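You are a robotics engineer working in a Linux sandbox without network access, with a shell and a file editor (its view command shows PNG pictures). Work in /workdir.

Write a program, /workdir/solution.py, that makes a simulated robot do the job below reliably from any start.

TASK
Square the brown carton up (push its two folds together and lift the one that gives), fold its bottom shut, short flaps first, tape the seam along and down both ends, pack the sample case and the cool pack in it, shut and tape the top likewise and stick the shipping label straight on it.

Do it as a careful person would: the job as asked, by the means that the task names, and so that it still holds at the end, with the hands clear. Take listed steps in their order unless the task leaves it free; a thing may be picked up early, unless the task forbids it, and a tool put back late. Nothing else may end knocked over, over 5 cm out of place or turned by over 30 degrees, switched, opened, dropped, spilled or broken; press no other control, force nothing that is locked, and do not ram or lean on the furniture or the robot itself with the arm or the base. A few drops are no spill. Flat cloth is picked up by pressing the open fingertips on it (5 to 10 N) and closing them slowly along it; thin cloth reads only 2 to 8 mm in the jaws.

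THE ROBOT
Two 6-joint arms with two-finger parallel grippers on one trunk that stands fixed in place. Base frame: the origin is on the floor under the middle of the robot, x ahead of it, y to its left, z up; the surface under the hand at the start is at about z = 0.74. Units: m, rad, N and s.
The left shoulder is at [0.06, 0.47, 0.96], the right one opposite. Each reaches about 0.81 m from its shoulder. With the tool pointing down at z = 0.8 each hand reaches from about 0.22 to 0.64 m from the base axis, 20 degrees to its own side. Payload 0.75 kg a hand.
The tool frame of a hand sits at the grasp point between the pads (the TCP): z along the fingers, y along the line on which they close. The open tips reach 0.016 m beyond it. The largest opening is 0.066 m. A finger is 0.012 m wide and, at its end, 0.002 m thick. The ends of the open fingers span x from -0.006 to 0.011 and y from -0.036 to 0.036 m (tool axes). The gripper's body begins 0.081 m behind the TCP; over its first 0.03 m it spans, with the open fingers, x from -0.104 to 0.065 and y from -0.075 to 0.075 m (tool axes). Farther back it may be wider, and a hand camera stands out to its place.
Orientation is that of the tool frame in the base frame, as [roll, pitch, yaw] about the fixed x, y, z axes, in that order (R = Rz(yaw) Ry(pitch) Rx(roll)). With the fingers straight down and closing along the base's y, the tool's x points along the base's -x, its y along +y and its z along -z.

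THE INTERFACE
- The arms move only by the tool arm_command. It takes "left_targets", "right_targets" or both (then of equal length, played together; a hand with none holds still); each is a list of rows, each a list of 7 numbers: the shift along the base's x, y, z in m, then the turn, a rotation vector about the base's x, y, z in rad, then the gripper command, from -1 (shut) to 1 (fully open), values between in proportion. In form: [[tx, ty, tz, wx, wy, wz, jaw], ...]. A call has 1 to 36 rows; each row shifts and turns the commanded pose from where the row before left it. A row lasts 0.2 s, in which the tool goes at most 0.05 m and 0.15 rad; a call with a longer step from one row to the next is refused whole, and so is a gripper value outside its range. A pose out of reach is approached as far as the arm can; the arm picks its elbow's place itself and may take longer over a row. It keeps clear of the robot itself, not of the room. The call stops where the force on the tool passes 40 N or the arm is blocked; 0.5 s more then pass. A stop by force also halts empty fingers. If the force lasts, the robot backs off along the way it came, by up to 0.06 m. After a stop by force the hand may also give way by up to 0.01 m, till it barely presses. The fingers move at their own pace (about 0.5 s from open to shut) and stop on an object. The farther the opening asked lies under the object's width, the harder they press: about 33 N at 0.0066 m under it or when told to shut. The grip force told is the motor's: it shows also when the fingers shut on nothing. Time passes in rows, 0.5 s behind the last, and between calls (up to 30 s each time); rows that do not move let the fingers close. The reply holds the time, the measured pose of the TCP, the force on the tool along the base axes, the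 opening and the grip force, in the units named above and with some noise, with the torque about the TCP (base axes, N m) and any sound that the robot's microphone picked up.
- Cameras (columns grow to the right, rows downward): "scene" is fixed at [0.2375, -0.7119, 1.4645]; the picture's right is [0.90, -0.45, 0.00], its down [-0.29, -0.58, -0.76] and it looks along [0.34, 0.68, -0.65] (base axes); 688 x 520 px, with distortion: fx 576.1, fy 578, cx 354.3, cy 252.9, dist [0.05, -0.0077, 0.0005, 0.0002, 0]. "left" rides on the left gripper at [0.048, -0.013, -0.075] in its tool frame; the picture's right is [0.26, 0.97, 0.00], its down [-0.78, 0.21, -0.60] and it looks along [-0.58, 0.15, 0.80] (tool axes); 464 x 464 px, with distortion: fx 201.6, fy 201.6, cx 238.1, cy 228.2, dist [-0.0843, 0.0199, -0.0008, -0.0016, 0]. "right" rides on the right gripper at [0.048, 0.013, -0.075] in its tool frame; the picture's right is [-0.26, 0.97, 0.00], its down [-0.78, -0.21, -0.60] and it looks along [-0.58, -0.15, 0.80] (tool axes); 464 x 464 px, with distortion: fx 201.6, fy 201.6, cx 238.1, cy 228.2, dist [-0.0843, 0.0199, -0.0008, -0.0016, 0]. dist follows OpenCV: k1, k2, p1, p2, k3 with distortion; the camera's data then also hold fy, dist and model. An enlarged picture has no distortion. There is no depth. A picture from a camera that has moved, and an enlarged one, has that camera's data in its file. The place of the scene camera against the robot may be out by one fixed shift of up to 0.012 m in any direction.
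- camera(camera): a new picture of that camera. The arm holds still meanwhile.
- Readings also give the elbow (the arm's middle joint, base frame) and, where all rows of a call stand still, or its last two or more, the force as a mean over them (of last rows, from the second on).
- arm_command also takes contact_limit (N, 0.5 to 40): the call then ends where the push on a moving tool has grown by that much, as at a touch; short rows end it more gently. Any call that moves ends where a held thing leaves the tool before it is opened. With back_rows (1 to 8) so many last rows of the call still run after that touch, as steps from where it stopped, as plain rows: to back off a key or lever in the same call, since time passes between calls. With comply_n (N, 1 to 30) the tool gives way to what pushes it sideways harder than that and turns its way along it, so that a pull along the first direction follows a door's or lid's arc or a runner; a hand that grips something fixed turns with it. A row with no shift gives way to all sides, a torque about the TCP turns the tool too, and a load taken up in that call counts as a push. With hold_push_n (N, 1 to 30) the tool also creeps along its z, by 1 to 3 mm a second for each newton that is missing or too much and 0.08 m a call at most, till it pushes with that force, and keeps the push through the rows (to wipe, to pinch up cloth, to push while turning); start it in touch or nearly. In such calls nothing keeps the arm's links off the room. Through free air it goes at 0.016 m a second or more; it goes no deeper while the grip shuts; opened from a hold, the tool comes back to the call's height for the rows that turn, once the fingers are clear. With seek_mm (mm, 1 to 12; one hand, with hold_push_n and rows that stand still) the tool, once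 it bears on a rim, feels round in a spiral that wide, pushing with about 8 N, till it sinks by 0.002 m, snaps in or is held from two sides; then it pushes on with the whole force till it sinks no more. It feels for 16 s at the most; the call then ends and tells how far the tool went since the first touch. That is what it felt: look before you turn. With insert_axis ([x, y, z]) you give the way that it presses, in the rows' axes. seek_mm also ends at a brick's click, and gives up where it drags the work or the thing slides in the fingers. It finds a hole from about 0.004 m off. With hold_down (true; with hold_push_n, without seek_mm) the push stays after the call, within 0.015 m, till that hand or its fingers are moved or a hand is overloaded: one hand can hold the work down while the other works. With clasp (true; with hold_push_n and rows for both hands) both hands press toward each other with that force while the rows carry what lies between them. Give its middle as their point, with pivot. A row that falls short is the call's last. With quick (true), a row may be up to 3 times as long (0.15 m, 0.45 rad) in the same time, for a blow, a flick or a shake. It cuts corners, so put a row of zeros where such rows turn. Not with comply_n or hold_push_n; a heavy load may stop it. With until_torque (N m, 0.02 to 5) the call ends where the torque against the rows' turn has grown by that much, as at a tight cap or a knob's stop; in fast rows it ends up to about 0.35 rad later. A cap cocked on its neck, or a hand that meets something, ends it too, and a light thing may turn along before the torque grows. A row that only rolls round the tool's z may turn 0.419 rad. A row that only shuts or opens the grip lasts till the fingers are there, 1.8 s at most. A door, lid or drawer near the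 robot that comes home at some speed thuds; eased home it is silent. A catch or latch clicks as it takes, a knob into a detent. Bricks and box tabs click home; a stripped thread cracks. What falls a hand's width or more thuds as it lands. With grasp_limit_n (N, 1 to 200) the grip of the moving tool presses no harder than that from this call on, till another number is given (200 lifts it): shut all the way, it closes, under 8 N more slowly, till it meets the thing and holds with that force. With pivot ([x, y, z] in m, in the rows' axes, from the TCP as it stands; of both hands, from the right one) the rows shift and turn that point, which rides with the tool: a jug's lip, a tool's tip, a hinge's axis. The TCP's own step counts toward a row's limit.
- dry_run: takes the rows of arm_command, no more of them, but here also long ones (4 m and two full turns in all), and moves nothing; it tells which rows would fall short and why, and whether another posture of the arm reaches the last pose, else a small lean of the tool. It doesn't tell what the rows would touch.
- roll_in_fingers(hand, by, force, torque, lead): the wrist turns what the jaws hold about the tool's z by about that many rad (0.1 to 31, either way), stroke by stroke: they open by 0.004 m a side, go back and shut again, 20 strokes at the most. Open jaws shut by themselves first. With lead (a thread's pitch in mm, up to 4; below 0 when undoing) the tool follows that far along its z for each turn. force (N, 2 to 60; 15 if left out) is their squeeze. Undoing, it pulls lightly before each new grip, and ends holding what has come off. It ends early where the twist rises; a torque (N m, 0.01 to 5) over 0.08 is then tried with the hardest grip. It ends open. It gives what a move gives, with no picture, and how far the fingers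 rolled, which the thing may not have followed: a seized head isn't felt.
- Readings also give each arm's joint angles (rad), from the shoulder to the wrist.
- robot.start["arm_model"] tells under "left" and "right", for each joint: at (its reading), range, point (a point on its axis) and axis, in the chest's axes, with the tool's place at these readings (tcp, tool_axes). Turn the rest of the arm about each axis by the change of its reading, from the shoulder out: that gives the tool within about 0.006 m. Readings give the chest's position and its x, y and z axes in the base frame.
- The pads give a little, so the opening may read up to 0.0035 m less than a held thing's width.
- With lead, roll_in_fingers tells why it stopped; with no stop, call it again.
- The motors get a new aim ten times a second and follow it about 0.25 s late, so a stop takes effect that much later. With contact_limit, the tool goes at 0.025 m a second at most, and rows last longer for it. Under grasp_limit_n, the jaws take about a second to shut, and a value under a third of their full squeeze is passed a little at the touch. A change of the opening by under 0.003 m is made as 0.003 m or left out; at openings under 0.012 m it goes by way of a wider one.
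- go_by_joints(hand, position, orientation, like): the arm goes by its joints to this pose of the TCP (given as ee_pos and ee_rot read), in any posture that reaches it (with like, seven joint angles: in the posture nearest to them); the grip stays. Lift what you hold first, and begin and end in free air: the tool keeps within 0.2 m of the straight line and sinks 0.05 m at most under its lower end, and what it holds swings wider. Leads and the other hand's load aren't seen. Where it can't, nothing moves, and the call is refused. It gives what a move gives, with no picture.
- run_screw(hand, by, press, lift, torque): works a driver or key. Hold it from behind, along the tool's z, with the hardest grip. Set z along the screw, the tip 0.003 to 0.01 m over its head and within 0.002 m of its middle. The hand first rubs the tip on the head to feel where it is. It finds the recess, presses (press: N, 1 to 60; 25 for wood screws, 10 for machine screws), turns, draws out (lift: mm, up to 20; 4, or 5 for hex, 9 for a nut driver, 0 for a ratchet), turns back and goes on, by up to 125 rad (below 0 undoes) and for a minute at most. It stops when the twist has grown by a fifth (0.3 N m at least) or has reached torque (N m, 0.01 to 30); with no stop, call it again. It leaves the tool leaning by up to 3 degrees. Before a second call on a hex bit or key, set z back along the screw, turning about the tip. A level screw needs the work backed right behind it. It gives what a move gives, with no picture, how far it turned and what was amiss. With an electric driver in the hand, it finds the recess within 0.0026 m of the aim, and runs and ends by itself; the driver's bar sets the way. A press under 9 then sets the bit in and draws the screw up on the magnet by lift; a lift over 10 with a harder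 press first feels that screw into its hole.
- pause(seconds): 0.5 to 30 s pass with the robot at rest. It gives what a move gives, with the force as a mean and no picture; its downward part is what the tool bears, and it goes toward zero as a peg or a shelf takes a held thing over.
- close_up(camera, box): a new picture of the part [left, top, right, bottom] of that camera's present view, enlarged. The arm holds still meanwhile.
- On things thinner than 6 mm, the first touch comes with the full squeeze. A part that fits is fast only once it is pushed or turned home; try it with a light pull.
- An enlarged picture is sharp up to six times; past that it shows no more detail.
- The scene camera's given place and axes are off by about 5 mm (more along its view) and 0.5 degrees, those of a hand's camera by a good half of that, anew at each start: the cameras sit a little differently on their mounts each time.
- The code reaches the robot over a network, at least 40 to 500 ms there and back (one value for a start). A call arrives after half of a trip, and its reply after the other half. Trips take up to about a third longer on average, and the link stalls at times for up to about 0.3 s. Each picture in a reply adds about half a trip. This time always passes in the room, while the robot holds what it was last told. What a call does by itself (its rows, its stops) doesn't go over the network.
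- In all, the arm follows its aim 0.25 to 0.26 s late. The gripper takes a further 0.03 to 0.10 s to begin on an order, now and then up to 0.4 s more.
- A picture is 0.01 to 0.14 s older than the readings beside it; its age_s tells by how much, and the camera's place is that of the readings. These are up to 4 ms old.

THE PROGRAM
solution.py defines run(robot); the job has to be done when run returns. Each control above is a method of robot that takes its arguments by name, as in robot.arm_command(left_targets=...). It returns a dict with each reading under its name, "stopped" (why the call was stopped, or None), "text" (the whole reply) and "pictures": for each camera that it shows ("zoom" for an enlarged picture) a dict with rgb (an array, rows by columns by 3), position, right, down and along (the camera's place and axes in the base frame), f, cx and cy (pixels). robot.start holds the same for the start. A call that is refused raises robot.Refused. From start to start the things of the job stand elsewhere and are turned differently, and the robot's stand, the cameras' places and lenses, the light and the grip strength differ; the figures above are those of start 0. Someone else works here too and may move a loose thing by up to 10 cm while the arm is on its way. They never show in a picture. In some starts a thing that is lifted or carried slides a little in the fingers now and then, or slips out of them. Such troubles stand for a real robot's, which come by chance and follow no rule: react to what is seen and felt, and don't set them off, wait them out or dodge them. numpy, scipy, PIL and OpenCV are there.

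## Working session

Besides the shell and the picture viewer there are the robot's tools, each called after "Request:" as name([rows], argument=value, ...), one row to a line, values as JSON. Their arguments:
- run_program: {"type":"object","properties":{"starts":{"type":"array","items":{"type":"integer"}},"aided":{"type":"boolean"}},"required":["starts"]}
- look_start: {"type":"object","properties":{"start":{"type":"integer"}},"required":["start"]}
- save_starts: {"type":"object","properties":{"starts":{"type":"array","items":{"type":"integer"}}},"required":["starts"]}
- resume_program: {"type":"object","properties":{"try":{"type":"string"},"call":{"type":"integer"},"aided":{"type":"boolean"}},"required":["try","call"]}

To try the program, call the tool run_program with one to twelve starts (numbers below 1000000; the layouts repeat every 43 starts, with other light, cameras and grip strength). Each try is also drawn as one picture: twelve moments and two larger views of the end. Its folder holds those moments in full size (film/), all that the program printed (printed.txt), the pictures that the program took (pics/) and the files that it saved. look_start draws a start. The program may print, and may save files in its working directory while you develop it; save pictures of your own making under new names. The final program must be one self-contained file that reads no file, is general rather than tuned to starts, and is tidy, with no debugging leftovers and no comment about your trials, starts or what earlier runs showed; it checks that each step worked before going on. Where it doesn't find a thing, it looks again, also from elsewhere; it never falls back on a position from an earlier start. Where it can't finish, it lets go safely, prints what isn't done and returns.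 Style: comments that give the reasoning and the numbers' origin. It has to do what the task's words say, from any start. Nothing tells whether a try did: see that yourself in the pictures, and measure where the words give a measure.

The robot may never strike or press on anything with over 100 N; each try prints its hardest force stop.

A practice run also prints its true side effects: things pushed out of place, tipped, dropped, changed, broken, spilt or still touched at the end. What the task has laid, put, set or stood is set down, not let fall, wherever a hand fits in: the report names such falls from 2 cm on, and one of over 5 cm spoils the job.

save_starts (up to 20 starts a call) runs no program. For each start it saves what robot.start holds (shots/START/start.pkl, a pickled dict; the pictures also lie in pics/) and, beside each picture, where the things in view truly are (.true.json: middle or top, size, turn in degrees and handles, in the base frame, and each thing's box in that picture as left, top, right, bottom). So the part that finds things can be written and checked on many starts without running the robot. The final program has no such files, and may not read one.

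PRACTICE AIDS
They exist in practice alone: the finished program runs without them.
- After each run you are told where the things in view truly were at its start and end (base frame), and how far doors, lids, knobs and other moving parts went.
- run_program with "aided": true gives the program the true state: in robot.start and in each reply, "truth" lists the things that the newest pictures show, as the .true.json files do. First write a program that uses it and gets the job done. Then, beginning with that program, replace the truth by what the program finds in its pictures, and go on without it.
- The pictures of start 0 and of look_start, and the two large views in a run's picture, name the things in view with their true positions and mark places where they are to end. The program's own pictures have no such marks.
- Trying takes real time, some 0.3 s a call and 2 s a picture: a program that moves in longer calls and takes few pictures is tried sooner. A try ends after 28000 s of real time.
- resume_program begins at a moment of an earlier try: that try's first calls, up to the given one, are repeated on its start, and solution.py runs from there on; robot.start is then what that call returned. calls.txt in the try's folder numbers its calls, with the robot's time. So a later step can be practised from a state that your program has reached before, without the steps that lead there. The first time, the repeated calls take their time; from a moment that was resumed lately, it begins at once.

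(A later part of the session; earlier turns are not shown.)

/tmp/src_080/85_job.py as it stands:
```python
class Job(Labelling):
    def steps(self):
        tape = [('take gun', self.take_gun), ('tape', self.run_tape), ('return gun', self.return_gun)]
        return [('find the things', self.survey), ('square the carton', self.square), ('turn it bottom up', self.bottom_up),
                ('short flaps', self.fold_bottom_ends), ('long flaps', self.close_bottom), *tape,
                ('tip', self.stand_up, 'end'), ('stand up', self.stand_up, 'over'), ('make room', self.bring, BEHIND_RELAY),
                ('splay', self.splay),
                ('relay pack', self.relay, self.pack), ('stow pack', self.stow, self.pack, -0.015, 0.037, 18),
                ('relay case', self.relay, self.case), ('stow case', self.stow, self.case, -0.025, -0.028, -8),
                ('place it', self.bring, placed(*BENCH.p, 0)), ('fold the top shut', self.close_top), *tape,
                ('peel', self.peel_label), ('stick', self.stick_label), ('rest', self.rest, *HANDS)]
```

```bash
cd /workdir && cat src/85_job.py src/90_run.py src/65_packing.py; cat st.sh
```

```text
# ---------------------------------------------------------------- the job

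class Job(Labelling):

    def steps(self):
        """Each step begins by seeing how things stand, so it can be taken again if it goes wrong."""
        return [('find the things', self.survey),
                ('square the carton up', self.square),
                ('turn it bottom up', self.bottom_up),
                ("fold the bottom's short flaps", self.fold_bottom_ends),
                ("fold the bottom's long flaps", self.close_bottom),
                ('tape the bottom', self.tape_seam),
                ('lay the tape gun aside', self.return_gun),
                ("see that the bottom's tape goes down both ends", self.check_tape),
                ('tip the carton on its end', partial(self.tip, 'end')),
                ('stand it upright', partial(self.tip, 'over')),
                ('open its top wide', self.open_top),
                ('pack the cool pack', partial(self.stow, self.pack, -0.015, 0.037, 18)),
                ('pack the sample case', partial(self.stow, self.case, -0.025, -0.028, -8)),
                ('fold the top shut', self.close_top),
                ('tape the top', self.tape_seam),
                ('put the tape gun back', self.return_gun),
                ("see that the top's tape goes down both ends", self.check_tape),
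                ('stick the label on', self.label_carton),
                ('take the hands away', partial(self.rest, *HANDS))]

    def recover(self):
        with suppress(Trouble):
            self.let_go()
            if self.carton.seen:
                self.take_stock()

    def attempt(self, what, step):
        for _ in range(5):
            try:
                step()
                return True
            except Trouble as trouble:
                print('Could not %s: %s.' % (what, trouble))
                self.recover()
        return False

    def give_up(self):
        for step in (self.put_items_down, self.put_label_back, self.return_gun, self.let_go):
            with suppress(Trouble):
                step()


def run(robot):
    cv2.setNumThreads(1)
    job, undone = Job(robot), []
    steps = job.steps()
    for k, (what, step) in enumerate(steps):
        if not job.attempt(what, step):
            undone.append(what)
            # The work can go on with the gun out of its place or the tape in doubt, as long as the hand is free.
            if step not in (job.return_gun, job.check_tape) or job.arm['right'].held:
                job.give_up()
                undone += [what for what, _ in steps[k + 1:]]
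                break
    print('Not done: %s.' % '; '.join(undone) if undone else 'The carton is packed, taped and labelled.')
# ---------------------------------------------------------------- packing

# The left hand cannot reach into the carton and the right one not the tray, so things change hands on the table here.
RELAY = placed(0.275, -0.11, TABLE, -SQUARE)
BEHIND_RELAY = placed(0.47, -0.135, TABLE, 0)
FLOOR = HEIGHT - 0.0065         # below the rim
ITEM_SLIP = (0.006, 0.0005, 0.006, 0.01, 0.15, 0.01)


def takes(grasp):
    """The ways down to an item, either way round."""
    return {turn: [take.but(shift=0.08 * Z), take] for turn in (0, np.pi) for take in [placed(0, 0, 0, turn) @ grasp.but(jaw=OPEN)]}


def squared(grasp):
    """Once it is lifted, an item lies flat against the fingers."""
    return Pose(grasp.p * V(1, 0, 1), rx(-np.arctan(grasp.R[2, 1] / grasp.R[1, 1])) @ grasp.R, SHUT)


class Packing(FlapWork):

    def open_top(self):
        self.bring(BEHIND_RELAY, 0.02, 6)
        self.splay()

    def to_relay(self, item):
        return [self.on_table(RELAY, 0.025).but(shift=(item.half[2] + z) * Z) for z in (0.06, 0.02, 0)]

    def pick(self, h, item, grasps, way):
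        """Take an item by one of the grasps that can then take it along the way."""
        options = {(k, turn): (take, [pose @ squared(grasp) for pose in way])
                   for k, grasp in enumerate(grasps) for turn, take in takes(grasp).items()}
        k, turn = self.fetch(h, item, options)
        take = takes(grasps[k])[turn][1]
        self.settle({h: item.pose @ take.but(shift=0.04 * Z)})
        self.confirm(item, (h, 'scene'))
        take = item.pose @ take
        self.ease(h, take)
        self.grip(h, SHUT, 20)
        self.check_grip(h, item)
        self.hold(h, item, squared(grasps[k]))
        self.move({h: take.but(shift=0.035 * Z, jaw=SHUT)}, step=0.015)

    def put(self, h, way, opening=0.066):
        """Set down what the hand holds, along a way given as poses of the item."""
        item, grasp = self.arm[h].held
        self.travel(h, way[0] @ grasp, self.rate(h, [pose @ grasp for pose in way], [self.carton])[1])
        self.measure_held(h, ITEM_SLIP)
        grasp = self.arm[h].held[1]
        self.settle({h: [pose @ grasp for pose in way[:-1]]}, step=0.015)
        self.bear({h: [pose @ grasp for pose in dense(way[-2:])[1:]]}, 2, jam=0.012)
        self.check_grip(h, item)
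        self.release(h, opening)
        item.put(way[-1])
        item.x[3] = way[-1].p[2] - item.half[2]
        self.move({h: [pose @ grasp.but(jaw=jaw_for(opening)) for pose in way[-2::-1]]}, step=0.02)

    def put_items_down(self):
        for h, arm in self.arm.items():
            if arm.held and isinstance(arm.held[0], Item):
                self.put(h, self.to_relay(arm.held[0]))

    def relay(self, item):
        """The left hand leans along the item to reach far. If it lies close to the carton, the right one leans across it."""
        top = item.half[2] * Z
        grasps = dict(left=[Pose(top - 0.008 * Z, lean(tilt, 0, side)) for side in (-1, 1) for tilt in (25, 35, 45)],
                      right=[tip_at(top - 0.017 * Z, rx(rad(roll)) @ lean(tilt, 0, -1)) for tilt in (0, 25) for roll in (0, 15, -15)])
        for h in HANDS:
            if self.room_at(h, item, [way for grasp in grasps[h] for way in takes(grasp).values()]) > TIGHT:
                self.pick(h, item, grasps[h], self.to_relay(item))
                self.put(h, self.to_relay(item))
                return self.rest(h)

    def packed(self, item):
        return np.abs(self.carton.rim.inv() @ item.pose.p)[:2].max() < 0.06

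    def stow(self, item, x, y, roll):
        """The fingers are thick, so the hand leans away from the wall that the item goes next to."""
        carton, grasp = self.carton, Pose((item.half[2] - 0.002) * Z, lean(0, 0, -1))
        self.put_items_down()
        self.rest(*HANDS)
        self.find(item)
        if not self.packed(item):
            self.bring(self.on_table(BEHIND_RELAY, 0.22), 0.015, 8)
            if self.room_at('right', item, takes(grasp).values()) < 0.12 and norm(item.pose.p - self.to_relay(item)[-1].p) > 0.02:
                self.relay(item)
            self.find(carton)
            low = item.half[2] + item.half[1] * abs(np.sin(rad(roll))) - FLOOR
            way = [carton.rim @ Pose(V(x, y, low + z), rx(rad(roll)))
                   for y, z, roll in ((-0.02, 0.18, max(12, roll)), (y, 0.045, roll), (y, 0, roll))]
            self.pick('right', item, [grasp], way)
            self.put('right', way, 0.06)
            item.x[3] = carton.rim.p[2] - FLOOR
            if not self.look(item, ('right',)) or not self.packed(item):
                raise Trouble('the %s is not seen in the carton' % item.name)
        self.things.remove(item)


#!/bin/bash
# st.sh run_start step [from to]: the log of one step, compact
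cd /workdir; awk -v a=$2 '/^==/{s=$2} s==a' runs/$1*/log.txt | sed -E 's/ w0| t90|[a-z][bt]:(89|90|91) |bw:(8[789]|9[01]) //g; s/^ +//' | sed -n "${3:-1},${4:-400}p" | cut -c1-${W:-130}
```

```bash
cd /workdir && cat src/40_cell.py
```

```text
# ---------------------------------------------------------------- finding things and getting to them

CAMERAS = ('scene',) + HANDS
CAMERA = V(0.048, 0, -0.075)
# Outermost points of the gripper's body in tool axes: finger rail, the block opposite the camera, camera, wrist.
BODY = V(*[(x, s * y, z) for s in (-1, 1) for x, y, z in (
    (0.02, 0.075, -0.081), (-0.02, 0.075, -0.081), (0, 0.075, -0.111), (-0.104, 0.025, -0.081), (-0.06, 0.025, -0.081),
    (-0.104, 0.025, -0.13), (0.065, 0.025, -0.065), (0.065, 0.025, -0.11), (0.03, 0.035, -0.15), (-0.03, 0.035, -0.15))])
FOREARM_RADIUS = 0.04
# Boxes (pose, half size) that are always there: the table, the trunk and the arms' feet on it. The robot's own parts
# include the 2 cm that it keeps off them, as dry_run shows.
TRUNK_FRONT = 0.202
ROOM = [(placed(0.72, 0, 0.24, 0), V(0.5, 1, 0.5)), (placed(0, 0, 0.41, 0), V(TRUNK_FRONT, 0.7, 0.415))] + [
    (placed(0.06, y, 0.83, 0), V(*half)) for y in (-0.47, 0.47) for half in ((0.135, 0.1, 0.025), (0.108, 0.085, 0.09))]
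# Ways of looking at something, unlike each other: tilt, azimuth from the arm's own direction, roll (degrees).
GAZES = [(35, -45, 180), (20, 0, 90), (40, 45, 180), (30, 0, -90), (45, 0, 180), (40, -40, 120), (40, 40, -120),
         (10, 0, 180), (55, 0, 180), (50, -30, 0), (50, 30, 0)]
SWEEP = [V(x, y, TABLE) for y in (-0.1, 0.2, -0.45) for x in (0.55, 0.35)]
# Margins are in rad of a joint or in tenths of a metre. A roomy one is as good as any; the boxes and the joints'
# ends are set with a little to spare, so a tight one still does.
ROOMY, TIGHT = 0.25, -0.04


def gaze(target, distance, R):
    """The tool pose whose camera looks along R's z at the target, in the part of the picture beyond the fingers."""
    tool = R @ ry(rad(16))
    return Pose(target - distance * R[:, 2] - tool @ CAMERA, tool, OPEN)


HOME = {h: gaze(V(0.38, y, TABLE), 0.4, lean(25, azimuth, -1)) for h, y, azimuth in (('left', 0.09, -50), ('right', -0.27, 50))}


def leaflet(foot):
    """The room that the leaflet may take up, leaning back from a line along the table."""
    return Pose(V(foot, -0.25, TABLE), ry(rad(26))) @ placed(0.1, 0, 0.15, 0), V(0.1, 0.35, 0.15)


def other(h):
    return HANDS[1 - HANDS.index(h)]


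def apart(a, b):
    """How far the rim of a thing as large as the carton has moved between two poses."""
    return norm(a.p - b.p) + 0.1 * norm(rotvec(a.R @ b.R.T))


class Cell(Rig):
    """The robot with its cameras, and what it knows of the things on the table."""

    def __init__(self, robot):
        super().__init__(robot)
        self.optics = Optics(self.arm, {h: self.raw(h).inv() @ given_pose(robot.start['pictures'][h]) for h in HANDS})
        self.carton, self.gun, self.label = Carton('carton'), Gun('tape gun'), FedLabel('shipping label')
        self.pack = Item('cool pack', 'blue', (0.14, 0.052, 0.034), 0.006)
        self.case = Item('sample case', 'orange', (0.13, 0.052, 0.054), 0.0025)
        self.things = [self.carton, self.pack, self.case, self.gun, self.label]
        self.fixtures, self.edge, self.gazes = ROOM, 0.2, 0

    # ---- keeping clear

    def cloud(self, h, q, jaw, tips=True):
        """Points on the arm and on what it holds, with the room that each needs around it."""
        arm = self.arm[h]
        half, (_, joints, _) = (jaw + 1) * 0.0165, arm.chain(q)
        points = [BODY, [(x, s * (half + y), z) for s in (-1, 1) for x, y, z in (
            (-0.015, 0.028, -0.06), (0.035, 0.028, -0.06), (-0.012, 0.018, -0.03), (0.02, 0.018, -0.03), (0.004, 0, TIP))[:4 + tips]]]
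        if arm.held and tips:
            thing, grasp = arm.held
            points += [grasp.inv() @ block(V(*middle), V(*size)) for middle, size in thing.boxes]
        points = arm.tool(q) @ np.vstack(points)
        forearm = joints[3] + np.linspace(0, 0.8, 5)[:, None] * (joints[2] - joints[3])
        return np.vstack([points, forearm]), np.r_[np.zeros(len(points)), np.full(5, FOREARM_RADIUS)]

    def gaps(self, clouds, skip=()):
        """For each cloud, its distance from the room and from the things that are not skipped."""
        skip = list(skip) + [arm.held[0] for arm in self.arm.values() if arm.held]
        # The leaflet stands behind the line of the label feeder, and behind the gun should that have rolled so far.
        boxes = self.fixtures + [leaflet(max(0.61, self.label.x[0], self.gun.x[0] + 0.08))]
        boxes += [box for thing in self.things if thing.seen and thing not in skip for box in thing.bounds()]
        points, radii = map(np.array, zip(*clouds))
        beyond = np.array([np.abs((points - pose.p) @ pose.R) - half for pose, half in boxes])
        return (np.linalg.norm(np.maximum(beyond, 0), axis=-1) + np.minimum(beyond.max(-1), 0) - radii).min(axis=(0, 2))

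    def gap_to_partner(self, h, clouds):
        """For each cloud, its distance from the other arm, less the 2 cm that the robot keeps between them."""
        partner = self.arm[other(h)]
        points, radii = self.cloud(partner.name, partner.q, partner.goal.jaw)
        return V(*[(cdist(p, points) - r[:, None] - radii).min() - 0.02 for p, r in clouds])

    def rate(self, h, way, skip=(), bend=None):
        """The least margin along a way, and the joint angles to begin it in. Only the fingertips, what they hold
        and the skipped things may touch anything. bend, 1 or -1, is the way the wrist has to be bent; it is not
        flipped while the hand holds something."""
        arm, way = self.arm[h], dense(way)
        first, bend = arm.solve(way[0]), np.sign(arm.q[4]) if arm.held else bend
        qs, margin = max((arm.follow(way, q) for q in (first, flipped(first)) if bend in (None, np.sign(q[4]))),
                         key=lambda t: min(t[1], ROOMY) - 0.02 * (t[0][0, 4] * arm.q[4] < 0))
        jaws = [arm.goal.jaw if pose.jaw is None else pose.jaw for pose in way]
        gap = self.gaps([self.cloud(h, q, jaw, tips=False) for q, jaw in zip(qs, jaws)], skip).min()
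        return min(margin, 10 * gap, ROOMY), qs[0]

    def room_at(self, h, thing, ways, bend=None):
        """The margin on the best of some ways, given in the axes of a thing."""
        return max(self.rate(h, [thing.pose @ pose for pose in way], [thing], bend)[0] for way in ways)

    def travel(self, h, pose, q=None):
        """Go to a pose in free air by the first of some routes that keeps clear of everything."""
        arm = self.arm[h]
        q = self.rate(h, [pose])[1] if q is None else q
        jaw = arm.goal.jaw if pose.jaw is None else pose.jaw
        home, best = arm.solve(HOME[h]), (-np.inf, None)

        def rising(q, steps):
            return [q] + [np.clip(arm.solve(arm.tool(q).but(shift=0.05 * k * Z), q), Q_LOW + 0.1, Q_HIGH - 0.1) for k in range(1, steps + 1)]

        # At home with the wrist flipped, the forearm and the hand are rolled nearly to their ends.
        rolled = V(*home[:3], np.copysign(2.8, arm.q[3] + q[3]), -home[4], np.copysign(2.8, arm.q[5] + q[5]))
        # By way of home a long thing would swing round and pivot in the fingers.
        vias = [[]] + [[via] for via in (home, rolled) if not arm.held or arm.held[0] is not self.gun and via[4] * q[4] > 0]
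        for via, (up, down) in product(vias, sorted(product((0, 1, 2, 4), (0, 1, 3)), key=sum)):
            stops = rising(arm.q, up) + via + rising(q, down)[::-1]
            qs = [arm.q] + [a + (b - a) * k / n for a, b in zip(stops, stops[1:])
                            for n in [int(np.abs(b - a).max() / 0.08) + 1] for k in range(1, n + 1)]
            clouds = [self.cloud(h, w, jaw) for w in qs]
            gaps = np.minimum(self.gaps(clouds), self.gap_to_partner(h, clouds))
            # Close to its ends a route need be no clearer than they are.
            along = np.r_[0, np.cumsum([np.abs(b[0] - a[0]).max() for a, b in zip(clouds, clouds[1:])])]
            # Where the wrist flips, the robot picks its own way.
            needed = np.where(np.abs(np.array(qs)[:, 4]) < 0.25, 0.05, 0.025)
            needed = np.minimum(needed, np.minimum(gaps[0] + 0.1 * along, gaps[-1] + 0.1 * (along[-1] - along))) - 0.004
            best = max(best, ((gaps - needed).min(), qs), key=lambda t: t[0])
            if best[0] >= 0:
                break
        if best[0] < -0.025:
            raise Trouble('there is no free way for the %s hand' % h)
        self.swing(h, best[1][1:], jaw)
        self.trim(h)

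    def rest(self, *hands):
        for h in hands:
            if apart(self.goal(h), HOME[h]) > 0.03 and not self.arm[h].held:
                self.travel(h, HOME[h])

    def let_go(self):
        """Stop pushing and draw back; the right hand first, as the left one may be holding the carton for it."""
        for h in HANDS[::-1]:
            arm = self.arm[h]
            if arm.held and self.width(h) < arm.held[0].thickness - 0.006:
                self.release(h, 0.066)
            if apart(self.goal(h), HOME[h]) > 0.03:
                here = self.read(h).but(jaw=SHUT if arm.held else jaw_for(min(0.066, self.width(h) + 0.02)))
                with suppress(Trouble):
                    self.move({h: [here, here.but(shift=0.13 * Z if arm.held else -0.05 * here.R[:, 2])]}, step=0.012)
                self.trim(h)
        self.rest(*HANDS[::-1])

    # ---- holding

    def hold(self, h, thing, grasp, weight=2.0, middle=ZERO, point=ZERO):
        """From now on the hand's moves allow for the thing's weight and bulk, and it pushes with that point of it."""
        arm = self.arm[h]
        arm.held, arm.load, arm.point = (thing, grasp), (weight, grasp.inv() @ middle), grasp.inv() @ point

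    def release(self, h, width):
        arm = self.arm[h]
        arm.held, arm.load, arm.point = None, (0.0, ZERO), TIP * Z
        self.grip(h, jaw_for(width))

    def check_grip(self, h, thing):
        if abs(self.width(h) - thing.thickness) > 0.006:
            self.release(h, 0.066)
            raise Trouble('the %s is not in the %s hand' % (thing.name, h))

    def measure_held(self, h, spread):
        """See how the thing in a hand has slid and turned. spread: how far it may have, in the tool's axes."""
        arm, view = self.arm[h], self.view(h)
        thing, grasp = arm.held
        self.check_grip(h, thing)
        view.blank(fingers(view.carrier, self.width(h)))
        # The gun's roll is left out: it is too like the card behind it.
        for pitch in (0, 2, -2, 4, -4):
            fit = Fit(lambda d: thing.shape_at(view.carrier @ nudged(d) @ grasp.inv())[:2], V(0, 0, 0, 0, pitch * spread[4], 0),
                      spread, [view], (40, 30, 20, 12, 8, 5, 3, 3), in_hand=True)
            if fit.share >= 0.5:
                arm.held, arm.point = (thing, grasp @ nudged(fit.x).inv()), nudged(fit.x) @ arm.point
                return True
        return False

    # ---- looking

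    def view(self, name):
        return View(self.optics, name, self.call('camera', camera=name)['pictures'][name])

    def view_from_elsewhere(self, h, target, distance=0.3):
        """A picture of the target from the next place that the hand can get to, or None."""
        bearing = deg(np.arctan2(*(target - self.arm[h].shoulder)[1::-1]))
        for _ in GAZES:
            tilt, azimuth, roll = GAZES[self.gazes % len(GAZES)]
            pose = gaze(target, distance, lean(tilt, bearing + azimuth) @ rz(rad(roll)))
            margin, q = self.rate(h, [pose])
            self.gazes += 1
            cloud = self.cloud(h, q, OPEN)
            if margin > 0.15 and cloud[0][:, 2].min() > TABLE + 0.11 and self.gaps([cloud]) > 0.03 and self.gap_to_partner(h, [cloud]) > 0.06:
                self.travel(h, pose, q)
                return self.view(h)
        return None

    def measure(self, thing, views, reaches=(20, 12, 8, 5, 3, 3), least=0):
        """Fit a thing to the pictures, where it is expected or else wherever it shows. Tells the share of its
        outline that was met, or 0 if it was not found."""
        def guesses():
            yield from [thing.x] * thing.seen
            yield from search(thing.shape, thing.x, views, thing.x[2] + thing.turns)

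        for guess in guesses():
            fit = Fit(thing.shape, guess, thing.loose, views, reaches)
            if fit.share >= max(least, thing.least_share) and fit.met >= 30 and fit.spread[2] < rad(2.5):
                thing.x, thing.seen = fit.x, True
                self.optics.learn(fit)
                return fit.share
        return 0

    def look(self, thing, cameras=CAMERAS):
        return self.measure(thing, [self.view(name) for name in cameras])

    def find(self, thing, cameras=CAMERAS):
        """Look from where the cameras are, then from around the thing's last place, then all over the table.
        Tells if the first look was enough."""
        if self.look(thing, cameras):
            return True
        if any(self.goal(h).push.any() for h in HANDS):      # that hand must not wander off to look
            raise Trouble('the %s does not look as it should' % thing.name)
        for target in [thing.pose.p] * 2 * thing.seen + SWEEP:
            views = []
            for h in HANDS:
                if not self.arm[h].held:
                    views.append(self.view_from_elsewhere(h, target))
                    self.rest(h)
            views = [view for view in views if view] + [self.view('scene')]
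            if self.measure(thing, views) or any(self.measure(thing, [view], least=0.85) for view in views[:-1]):
                return False
        raise Trouble('the %s is not to be found' % thing.name)

    def confirm(self, thing, cameras=CAMERAS):
        """A last look just before touching a thing, as someone may have moved it while the hand was on its way."""
        before = thing.pose
        if self.look(thing, cameras) and apart(before, thing.pose) > 0.015:
            raise Trouble('the %s has been moved' % thing.name)

    def survey(self):
        """Find everything. The flat carton, seen by each hand in several postures, shows the cameras' faults."""
        for _ in range(3):
            self.rest(*HANDS)
            views = [self.view(name) for name in CAMERAS]
            rough = (30, 30, 20, 12, 8, 5, 3, 3)
            if not any(self.measure(self.carton, [view], rough) for view in views):
                self.find(self.carton)
            for h in HANDS:
                own = list(filter(None, [self.view_from_elsewhere(h, self.carton.pose.p) for _ in range(3)]))
                self.rest(h)
                views += own
                # The fingers in the picture show where the camera sits on the hand.
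                eye = self.optics.eye[h]
                eye.mount = eye.told
                shifts = [Fit(lambda x: fingers(view.carrier.but(shift=view.carrier.R @ x), self.width(h)), ZERO, [0.003] * 3,
                              [view], (12, 8, 5, 3, 3), in_hand=True).x for view in views if view.eye is eye]
                eye.mount = eye.told.but(shift=-np.median(shifts, 0))
            self.optics.forget()
            if self.measure(self.carton, views, rough):
                break
        else:
            raise Trouble('the pictures of the carton do not agree')
        for thing in self.things[1:]:
            if not self.measure(thing, views):
                self.find(thing)
        self.edge = table_edge(views)
        self.furnish()

    def furnish(self):
        """The tray lies under the two items."""
        tray = placed(*(self.pack.x[:2] + self.case.x[:2]) / 2, TABLE, self.case.x[2]), V(0.09, 0.11, 0.016)
        self.fixtures = ROOM + [tray]

    def on_table(self, spot, inside=0.095):
        """A spot, moved away from the robot if that is needed to have it so far inside the table's edge."""
        return spot.but(shift=max(0, self.edge + inside - spot.p[0]) * X)

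    def approach(self, thing, origin, cameras=CAMERAS, bend=None, **options):
        """Each hand has options, {choice: way}, the ways given in the axes origin(). It goes to the beginning of
        the best one and looks again, until the thing is found where it was expected. Tells the choices."""
        self.rest(*[h for h in HANDS if h not in options and not self.goal(h).push.any()])
        for _ in range(4):
            before, chosen = origin(), {}
            for h, ways in options.items():
                rated = {choice: self.rate(h, [before @ pose for pose in way], [thing], bend) for choice, way in ways.items()}
                # Among those with room enough, the earlier and the nearer ones are preferred.
                costs = [0.004 * k + 0.003 * np.abs(q - self.arm[h].q).max() - min(margin, 0.18) for k, (margin, q) in enumerate(rated.values())]
                chosen[h] = list(rated)[int(np.argmin(costs))]
                margin, q = rated[chosen[h]]
                if margin < TIGHT:
                    raise Trouble('the %s hand has no room to get at the %s' % (h, thing.name))
                if other(h) in options and other(h) not in chosen and self.gap_to_partner(h, [self.cloud(h, q, OPEN)]) < 0.02:
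                    self.rest(other(h))
                self.travel(h, before @ ways[chosen[h]][0], q)
            if self.find(thing, cameras) and apart(before, origin()) < 0.02:
                return chosen
        raise Trouble('the %s does not stay where it is seen' % thing.name)

    def fetch(self, h, thing, options):
        """Approach a thing that is to be carried off. Each choice has a way at the thing, in its axes, and a way
        where it is to go; the wrist has to be bent alike for both."""
        room = {(bend, choice): min(self.rate(h, [thing.pose @ pose for pose in here], [thing], bend)[0],
                                    self.rate(h, there, [thing, self.carton], bend)[0], 0.12)
                for bend in np.sign(self.arm[h].q[4]) * V(1, -1) for choice, (here, there) in options.items()}
        bend, best = max(room, key=room.get)
        if room[bend, best] < TIGHT:
            raise Trouble('the %s hand has no room to bring the %s' % (h, thing.name))
        return self.approach(thing, lambda: thing.pose, (h, 'scene'), bend, **{h: {
            choice: here for choice, (here, _) in options.items() if room[bend, choice] > room[bend, best] - 0.02}})[h]
```

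```bash
cd /workdir && W=190 ./st.sh 110_start3104 12 | head -70; echo; W=190 ./st.sh 110_start3103 8 | head -60
```

```text
== 12 pack the sample case (call 496, t 718, real 923)
[500] saw sample case slr 0.99/74 [521 173] 86 e[1 1 1] -0.2
[503] saw sample case ls 1.00/128 [520 174] 86 e[0 2 1] -0.2
approach {'l': ((0, 3.141592653589793), 25)}
[508] saw sample case ls 0.99/121 [519 173] 86 e[-1 1 1] 0.0
[519] held 1.00/98 d[1 0 0] [0 0 0] 
[531] saw carton slr 0.91/243 [521 -137] -3 [92 0 1 -43 -39] e[3 -2 0] 0.6 | bt:-44 ft:-39 
[534] saw sample case rs 0.88/81 [326 -113] -90 e[2 -4 2] 0.3
approach {'r': ((0, 3.141592653589793), 9)}
MOVED sample case [33 -57]
JUMP sample case [25 -42]
[537] saw sample case rs 0.00/0 1.00/113 [350 -155] -90 e[-9 15 1] 0.7
Could not pack the sample case: the sample case has been moved.
RETRY 537 [-0.12  0.1   0.1   0.09]
[537]  |l[309 175 1038] e[-1 1 -1] F[3 -4 0] w66 |r[325 -114 834] e[-1 0 0] F[1 1 2] w66 C[517 -210 792] y177 bt:-44 ft:-39 
[549] saw carton slrlr 0.89/443 [523 -137] -3 [93 0 1 -44 -39] e[4 -1 0] 0.5 | bt:-44 ft:-39 
[549] saw carton slrlr 0.89/446 [523 -137] -3 [93 0 1 -44 -39] e[5 -1 0] 0.4 | bt:-44 ft:-39 
[549] saw carton slrlr 0.71/318 [523 -138] -3 [93 75 75 -44 -39] e[4 -2 0] 0.4 | bt:-44 ft:-39 
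[549] MISSED carton slrlr 0.49/211 0.48/211 0.48/211 0.49/212 
JUMP sample case [21 -32]
[552] saw sample case slr 1.00/65 [371 -187] -91 e[4 -3 1] 0.0
[555] saw carton slr 0.91/232 [523 -137] -3 [92 -1 1 -44 -39] e[4 -1 0] 0.5 | bt:-44 ft:-39 
Could not pack the sample case: the right hand has no room to bring the sample case.
RETRY 555 [-0.39 -0.12 -0.39 -0.12]
[555]  |l[308 174 1038] e[-1 2 -1] F[3 -4 1] w66 |r[310 -352 1038] e[0 0 0] F[3 1 2] w66 C[517 -210 792] y177 bt:-44 ft:-39 
[565] saw carton slrlr 0.87/457 [523 -137] -3 [93 -2 1 -44 -39] e[4 -2 0] 0.5 | bt:-44 ft:-39 
[565] saw carton slrlr 0.87/456 [523 -137] -3 [93 -4 1 -44 -39] e[4 -2 0] 0.5 | bt:-44 ft:-39 
[565] saw carton slrlr 0.77/356 [523 -138] -3 [93 75 75 -44 -39] e[4 -2 0] 0.5 | bt:-44 ft:-39 
[565] MISSED carton slrlr 0.45/209 0.44/199 0.23/105 0.23/105 
[568] saw sample case slr 0.98/65 [371 -188] -91 e[4 -4 1] 0.2
[571] saw carton slr 0.91/243 [523 -137] -3 [92 -1 1 -43 -39] e[4 -2 0] 0.5 | bt:-44 ft:-39 
Could not pack the sample case: the right hand has no room to bring the sample case.
RETRY 571 [-0.39 -0.13 -0.39 -0.13]
[571]  |l[306 176 1036] e[-1 2 0] F[1 -2 0] w66 |r[309 -353 1034] e[0 0 0] F[0 0 -3] w66 C[517 -210 792] y177 bt:-44 ft:-39 
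[581] saw carton slrlr 0.87/483 [522 -138] -3 [92 -2 1 -45 -38] e[4 -3 0] 0.4 | bt:-44 ft:-39 
[581] saw carton slrlr 0.87/484 [522 -138] -3 [92 -2 1 -45 -38] e[4 -3 0] 0.3 | bt:-44 ft:-39 
[581] saw carton slrlr 0.77/377 [522 -138] -3 [92 75 79 -45 -38] e[3 -3 0] 0.3 | bt:-44 ft:-39 
[581] MISSED carton slrlr 0.32/160 0.18/87 0.16/85 0.17/87 
[584] saw sample case slr 1.00/65 [371 -188] -91 e[4 -4 1] -0.0
[587] saw carton slr 0.90/244 [522 -137] -3 [92 -1 1 -44 -39] e[4 -2 0] 0.5 | bt:-44 ft:-39 
Could not pack the sample case: the right hand has no room to bring the sample case.
RETRY 587 [-0.39 -0.13 -0.39 -0.13]
[587]  |l[309 175 1035] e[-1 1 -1] F[2 -3 1] w66 |r[310 -354 1037] e[0 0 0] F[4 1 3] w66 C[517 -210 792] y177 bt:-44 ft:-39 
[597] saw carton slrlr 0.89/439 [523 -137] -3 [93 0 1 -44 -39] e[5 -2 0] 0.4 | bt:-44 ft:-39 
[597] saw carton slrlr 0.89/439 [523 -137] -3 [93 0 1 -44 -39] e[5 -2 0] 0.3 | bt:-44 ft:-39 
[597] saw carton slrlr 0.71/313 [523 -138] -3 [93 75 75 -44 -39] e[5 -2 0] 0.3 | bt:-44 ft:-39 
[597] MISSED carton slrlr 0.48/202 0.46/197 0.46/198 0.46/199 
[600] saw sample case slr 0.98/65 [371 -188] -91 e[4 -4 0] 0.1
[603] saw carton slr 0.90/232 [523 -137] -3 [92 -1 1 -44 -39] e[5 -2 0] 0.5 | bt:-44 ft:-39 
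Could not pack the sample case: the right hand has no room to bring the sample case.
RETRY 603 [-0.39 -0.13 -0.39 -0.13]
[603]  |l[311 175 1037] e[-1 1 -1] F[3 -4 1] w66 |r[313 -351 1039] e[0 0 0] F[4 1 2] w66 C[517 -210 792] y177 bt:-44 ft:-39 
[613] saw carton slrlr 0.87/448 [523 -137] -3 [93 -2 1 -44 -39] e[4 -2 0] 0.5 | bt:-44 ft:-39 
[613] saw carton slrlr 0.88/448 [523 -137] -3 [93 -4 1 -44 -39] e[4 -2 0] 0.5 | bt:-44 ft:-39 
[613] saw carton slrlr 0.77/347 [523 -138] -3 [93 75 75 -44 -39] e[4 -2 0] 0.5 | bt:-44 ft:-39 
[613] MISSED carton slrlr 0.44/204 0.44/202 0.24/106 0.25/111 
TROUBLE 613 gave up [-0.13 -0.6   0.25  0.25  0.25  0.25]
[613]  |l[309 176 1035] e[-1 2 0] F[2 -3 1] w66 |r[308 -355 1036] e[0 0 0] F[0 0 -4] w66 C[517 -210 792] y177 bt:-44 ft:-39 

== 8 tip the carton on its end (call 346, t 528, real 762)
[351] MISSED carton slr 0.70/113 0.69/113 0.70/113 0.69/113 
[358] saw carton lrs 0.82/237 [390 -132] -1 [87 90 90 90 90] e[-1 1 -1] 0.1 | bt:2 lb:92 
[363] saw carton slr 0.79/117 [389 -132] -1 [88 90 90 90 90] e[-2 1 -1] -0.1 | bt:2 lb:92 
approach {'l': (0, 16), 'r': (0, 16)}
[367] MISSED carton slr 0.63/213 0.63/213 0.63/215 0.64/218 
[379] MISSED carton slr 0.69/141 0.69/140 0.68/140 0.38/81 
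Could not tip the carton on its end: the carton has not come along.
RETRY 379 [0.16 0.17 0.25 0.25]
[379]  |l[310 175 1034] e[0 1 0] F[1 0 -1] w66 |r[311 -353 1037] e[0 0 0] F[0 0 -3] w66 C[394 -204 849] y89 t93 
[389] MISSED carton slrlr 0.31/153 0.39/184 0.39/181 0.39/181 
[389] MISSED carton slrlr 0.66/286 0.65/285 0.65/285 0.66/286 
[394] MISSED carton slr 0.43/112 0.48/142 0.46/125 0.47/127 
[402] MISSED carton lrs 0.33/119 0.46/158 0.46/161 0.46/160 
[402] MISSED carton l 0.26/33 0.36/39 0.30/37 0.34/42 
[402] MISSED carton r 0.24/31 0.34/35 0.33/34 0.34/35 
[409] MISSED carton lrs 0.34/109 0.47/147 0.47/148 0.47/146 
[409] MISSED carton l 0.19/23 0.22/26 0.41/48 0.35/39 
[409] MISSED carton r 0.13/18 0.35/37 0.33/35 0.22/22 
[413] MISSED carton ls 0.50/84 0.43/77 0.44/78 0.46/76 
[413] MISSED carton l 0.36/28 0.33/26 0.33/29 0.29/28 
[417] MISSED carton ls 0.36/73 0.37/73 0.37/74 0.36/72 
[417] MISSED carton l 0.25/28 0.31/40 0.36/47 0.35/45 
[421] MISSED carton ls 0.48/58 0.46/58 0.46/58 0.46/58 
[421] MISSED carton l 0.00/0 0.82/18 0.73/16 0.55/11 
[425] MISSED carton ls 0.48/70 0.49/70 0.49/70 0.45/65 
[425] MISSED carton l 0.56/29 0.46/31 0.48/32 0.51/33 
[429] MISSED carton rs 0.62/58 0.63/59 0.61/57 0.62/58 
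[429] MISSED carton r 0.00/0 0.29/7 0.35/13 0.39/7 
[433] MISSED carton rs 0.50/83 0.60/103 0.59/101 0.59/101 
[433] MISSED carton r 0.41/30 0.39/36 0.50/37 0.26/22 
Could not tip the carton on its end: the carton is not to be found.
RETRY 433 [-0.6  -0.6   0.25  0.25]
[433]  |l[314 173 1042] e[1 -1 5] F[2 -1 -1] w66 |r[307 -353 1034] e[0 0 0] F[-3 -1 -2] w66 C[394 -204 849] y89 t93 
[443] MISSED carton slrlr 0.33/158 0.35/168 0.35/168 0.35/169 
[443] MISSED carton slrlr 0.33/158 0.35/168 0.35/168 0.35/169 
[448] MISSED carton slr 0.42/103 0.46/128 0.41/107 0.41/105 
[456] MISSED carton lrs 0.32/116 0.47/160 0.47/158 0.47/161 
[456] MISSED carton l 0.26/33 0.34/40 0.30/36 0.26/32 
[456] MISSED carton r 0.22/28 0.33/34 0.33/34 0.33/34 
[463] MISSED carton lrs 0.37/119 0.45/139 0.44/138 0.46/142 
[463] MISSED carton l 0.25/30 0.45/50 0.21/24 0.40/44 
[463] MISSED carton r 0.14/17 0.20/20 0.22/26 0.24/25 
[467] MISSED carton ls 0.46/88 0.46/89 0.47/85 0.46/85 
[467] MISSED carton l 0.41/41 0.38/38 0.37/38 0.41/42 
[471] MISSED carton ls 0.33/67 0.35/84 0.31/63 0.32/65 
[471] MISSED carton l 0.23/24 0.44/66 0.46/68 0.47/71 
[475] MISSED carton ls 0.49/60 0.48/60 0.48/60 0.47/59 
[475] MISSED carton l 0.00/0 0.76/16 0.80/16 0.58/11 
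[479] MISSED carton ls 0.52/75 0.50/72 0.50/72 0.41/71 
[479] MISSED carton l 0.51/27 0.48/30 0.60/42 0.58/41 
[483] MISSED carton rs 0.62/58 0.62/58 0.62/58 0.62/58 
[483] MISSED carton r 0.00/0 0.12/4 0.12/3 0.53/9 
[487] MISSED carton rs 0.50/81 0.60/100 0.60/100 0.60/100 
[487] MISSED carton r 0.39/28 0.41/37 0.51/38 0.25/22 
Could not tip the carton on its end: the carton is not to be found.
RETRY 487 [-0.6  -0.6   0.25  0.25]
[487]  |l[309 175 1037] e[0 0 0] F[2 -2 1] w66 |r[308 -354 1034] e[0 0 0] F[-4 -1 -3] w66 C[394 -204 849] y89 t93 
[497] MISSED carton slrlr 0.31/149 0.42/202 0.42/202 0.42/199 
[497] MISSED carton slrlr 0.31/149 0.42/202 0.42/202 0.42/199 
```

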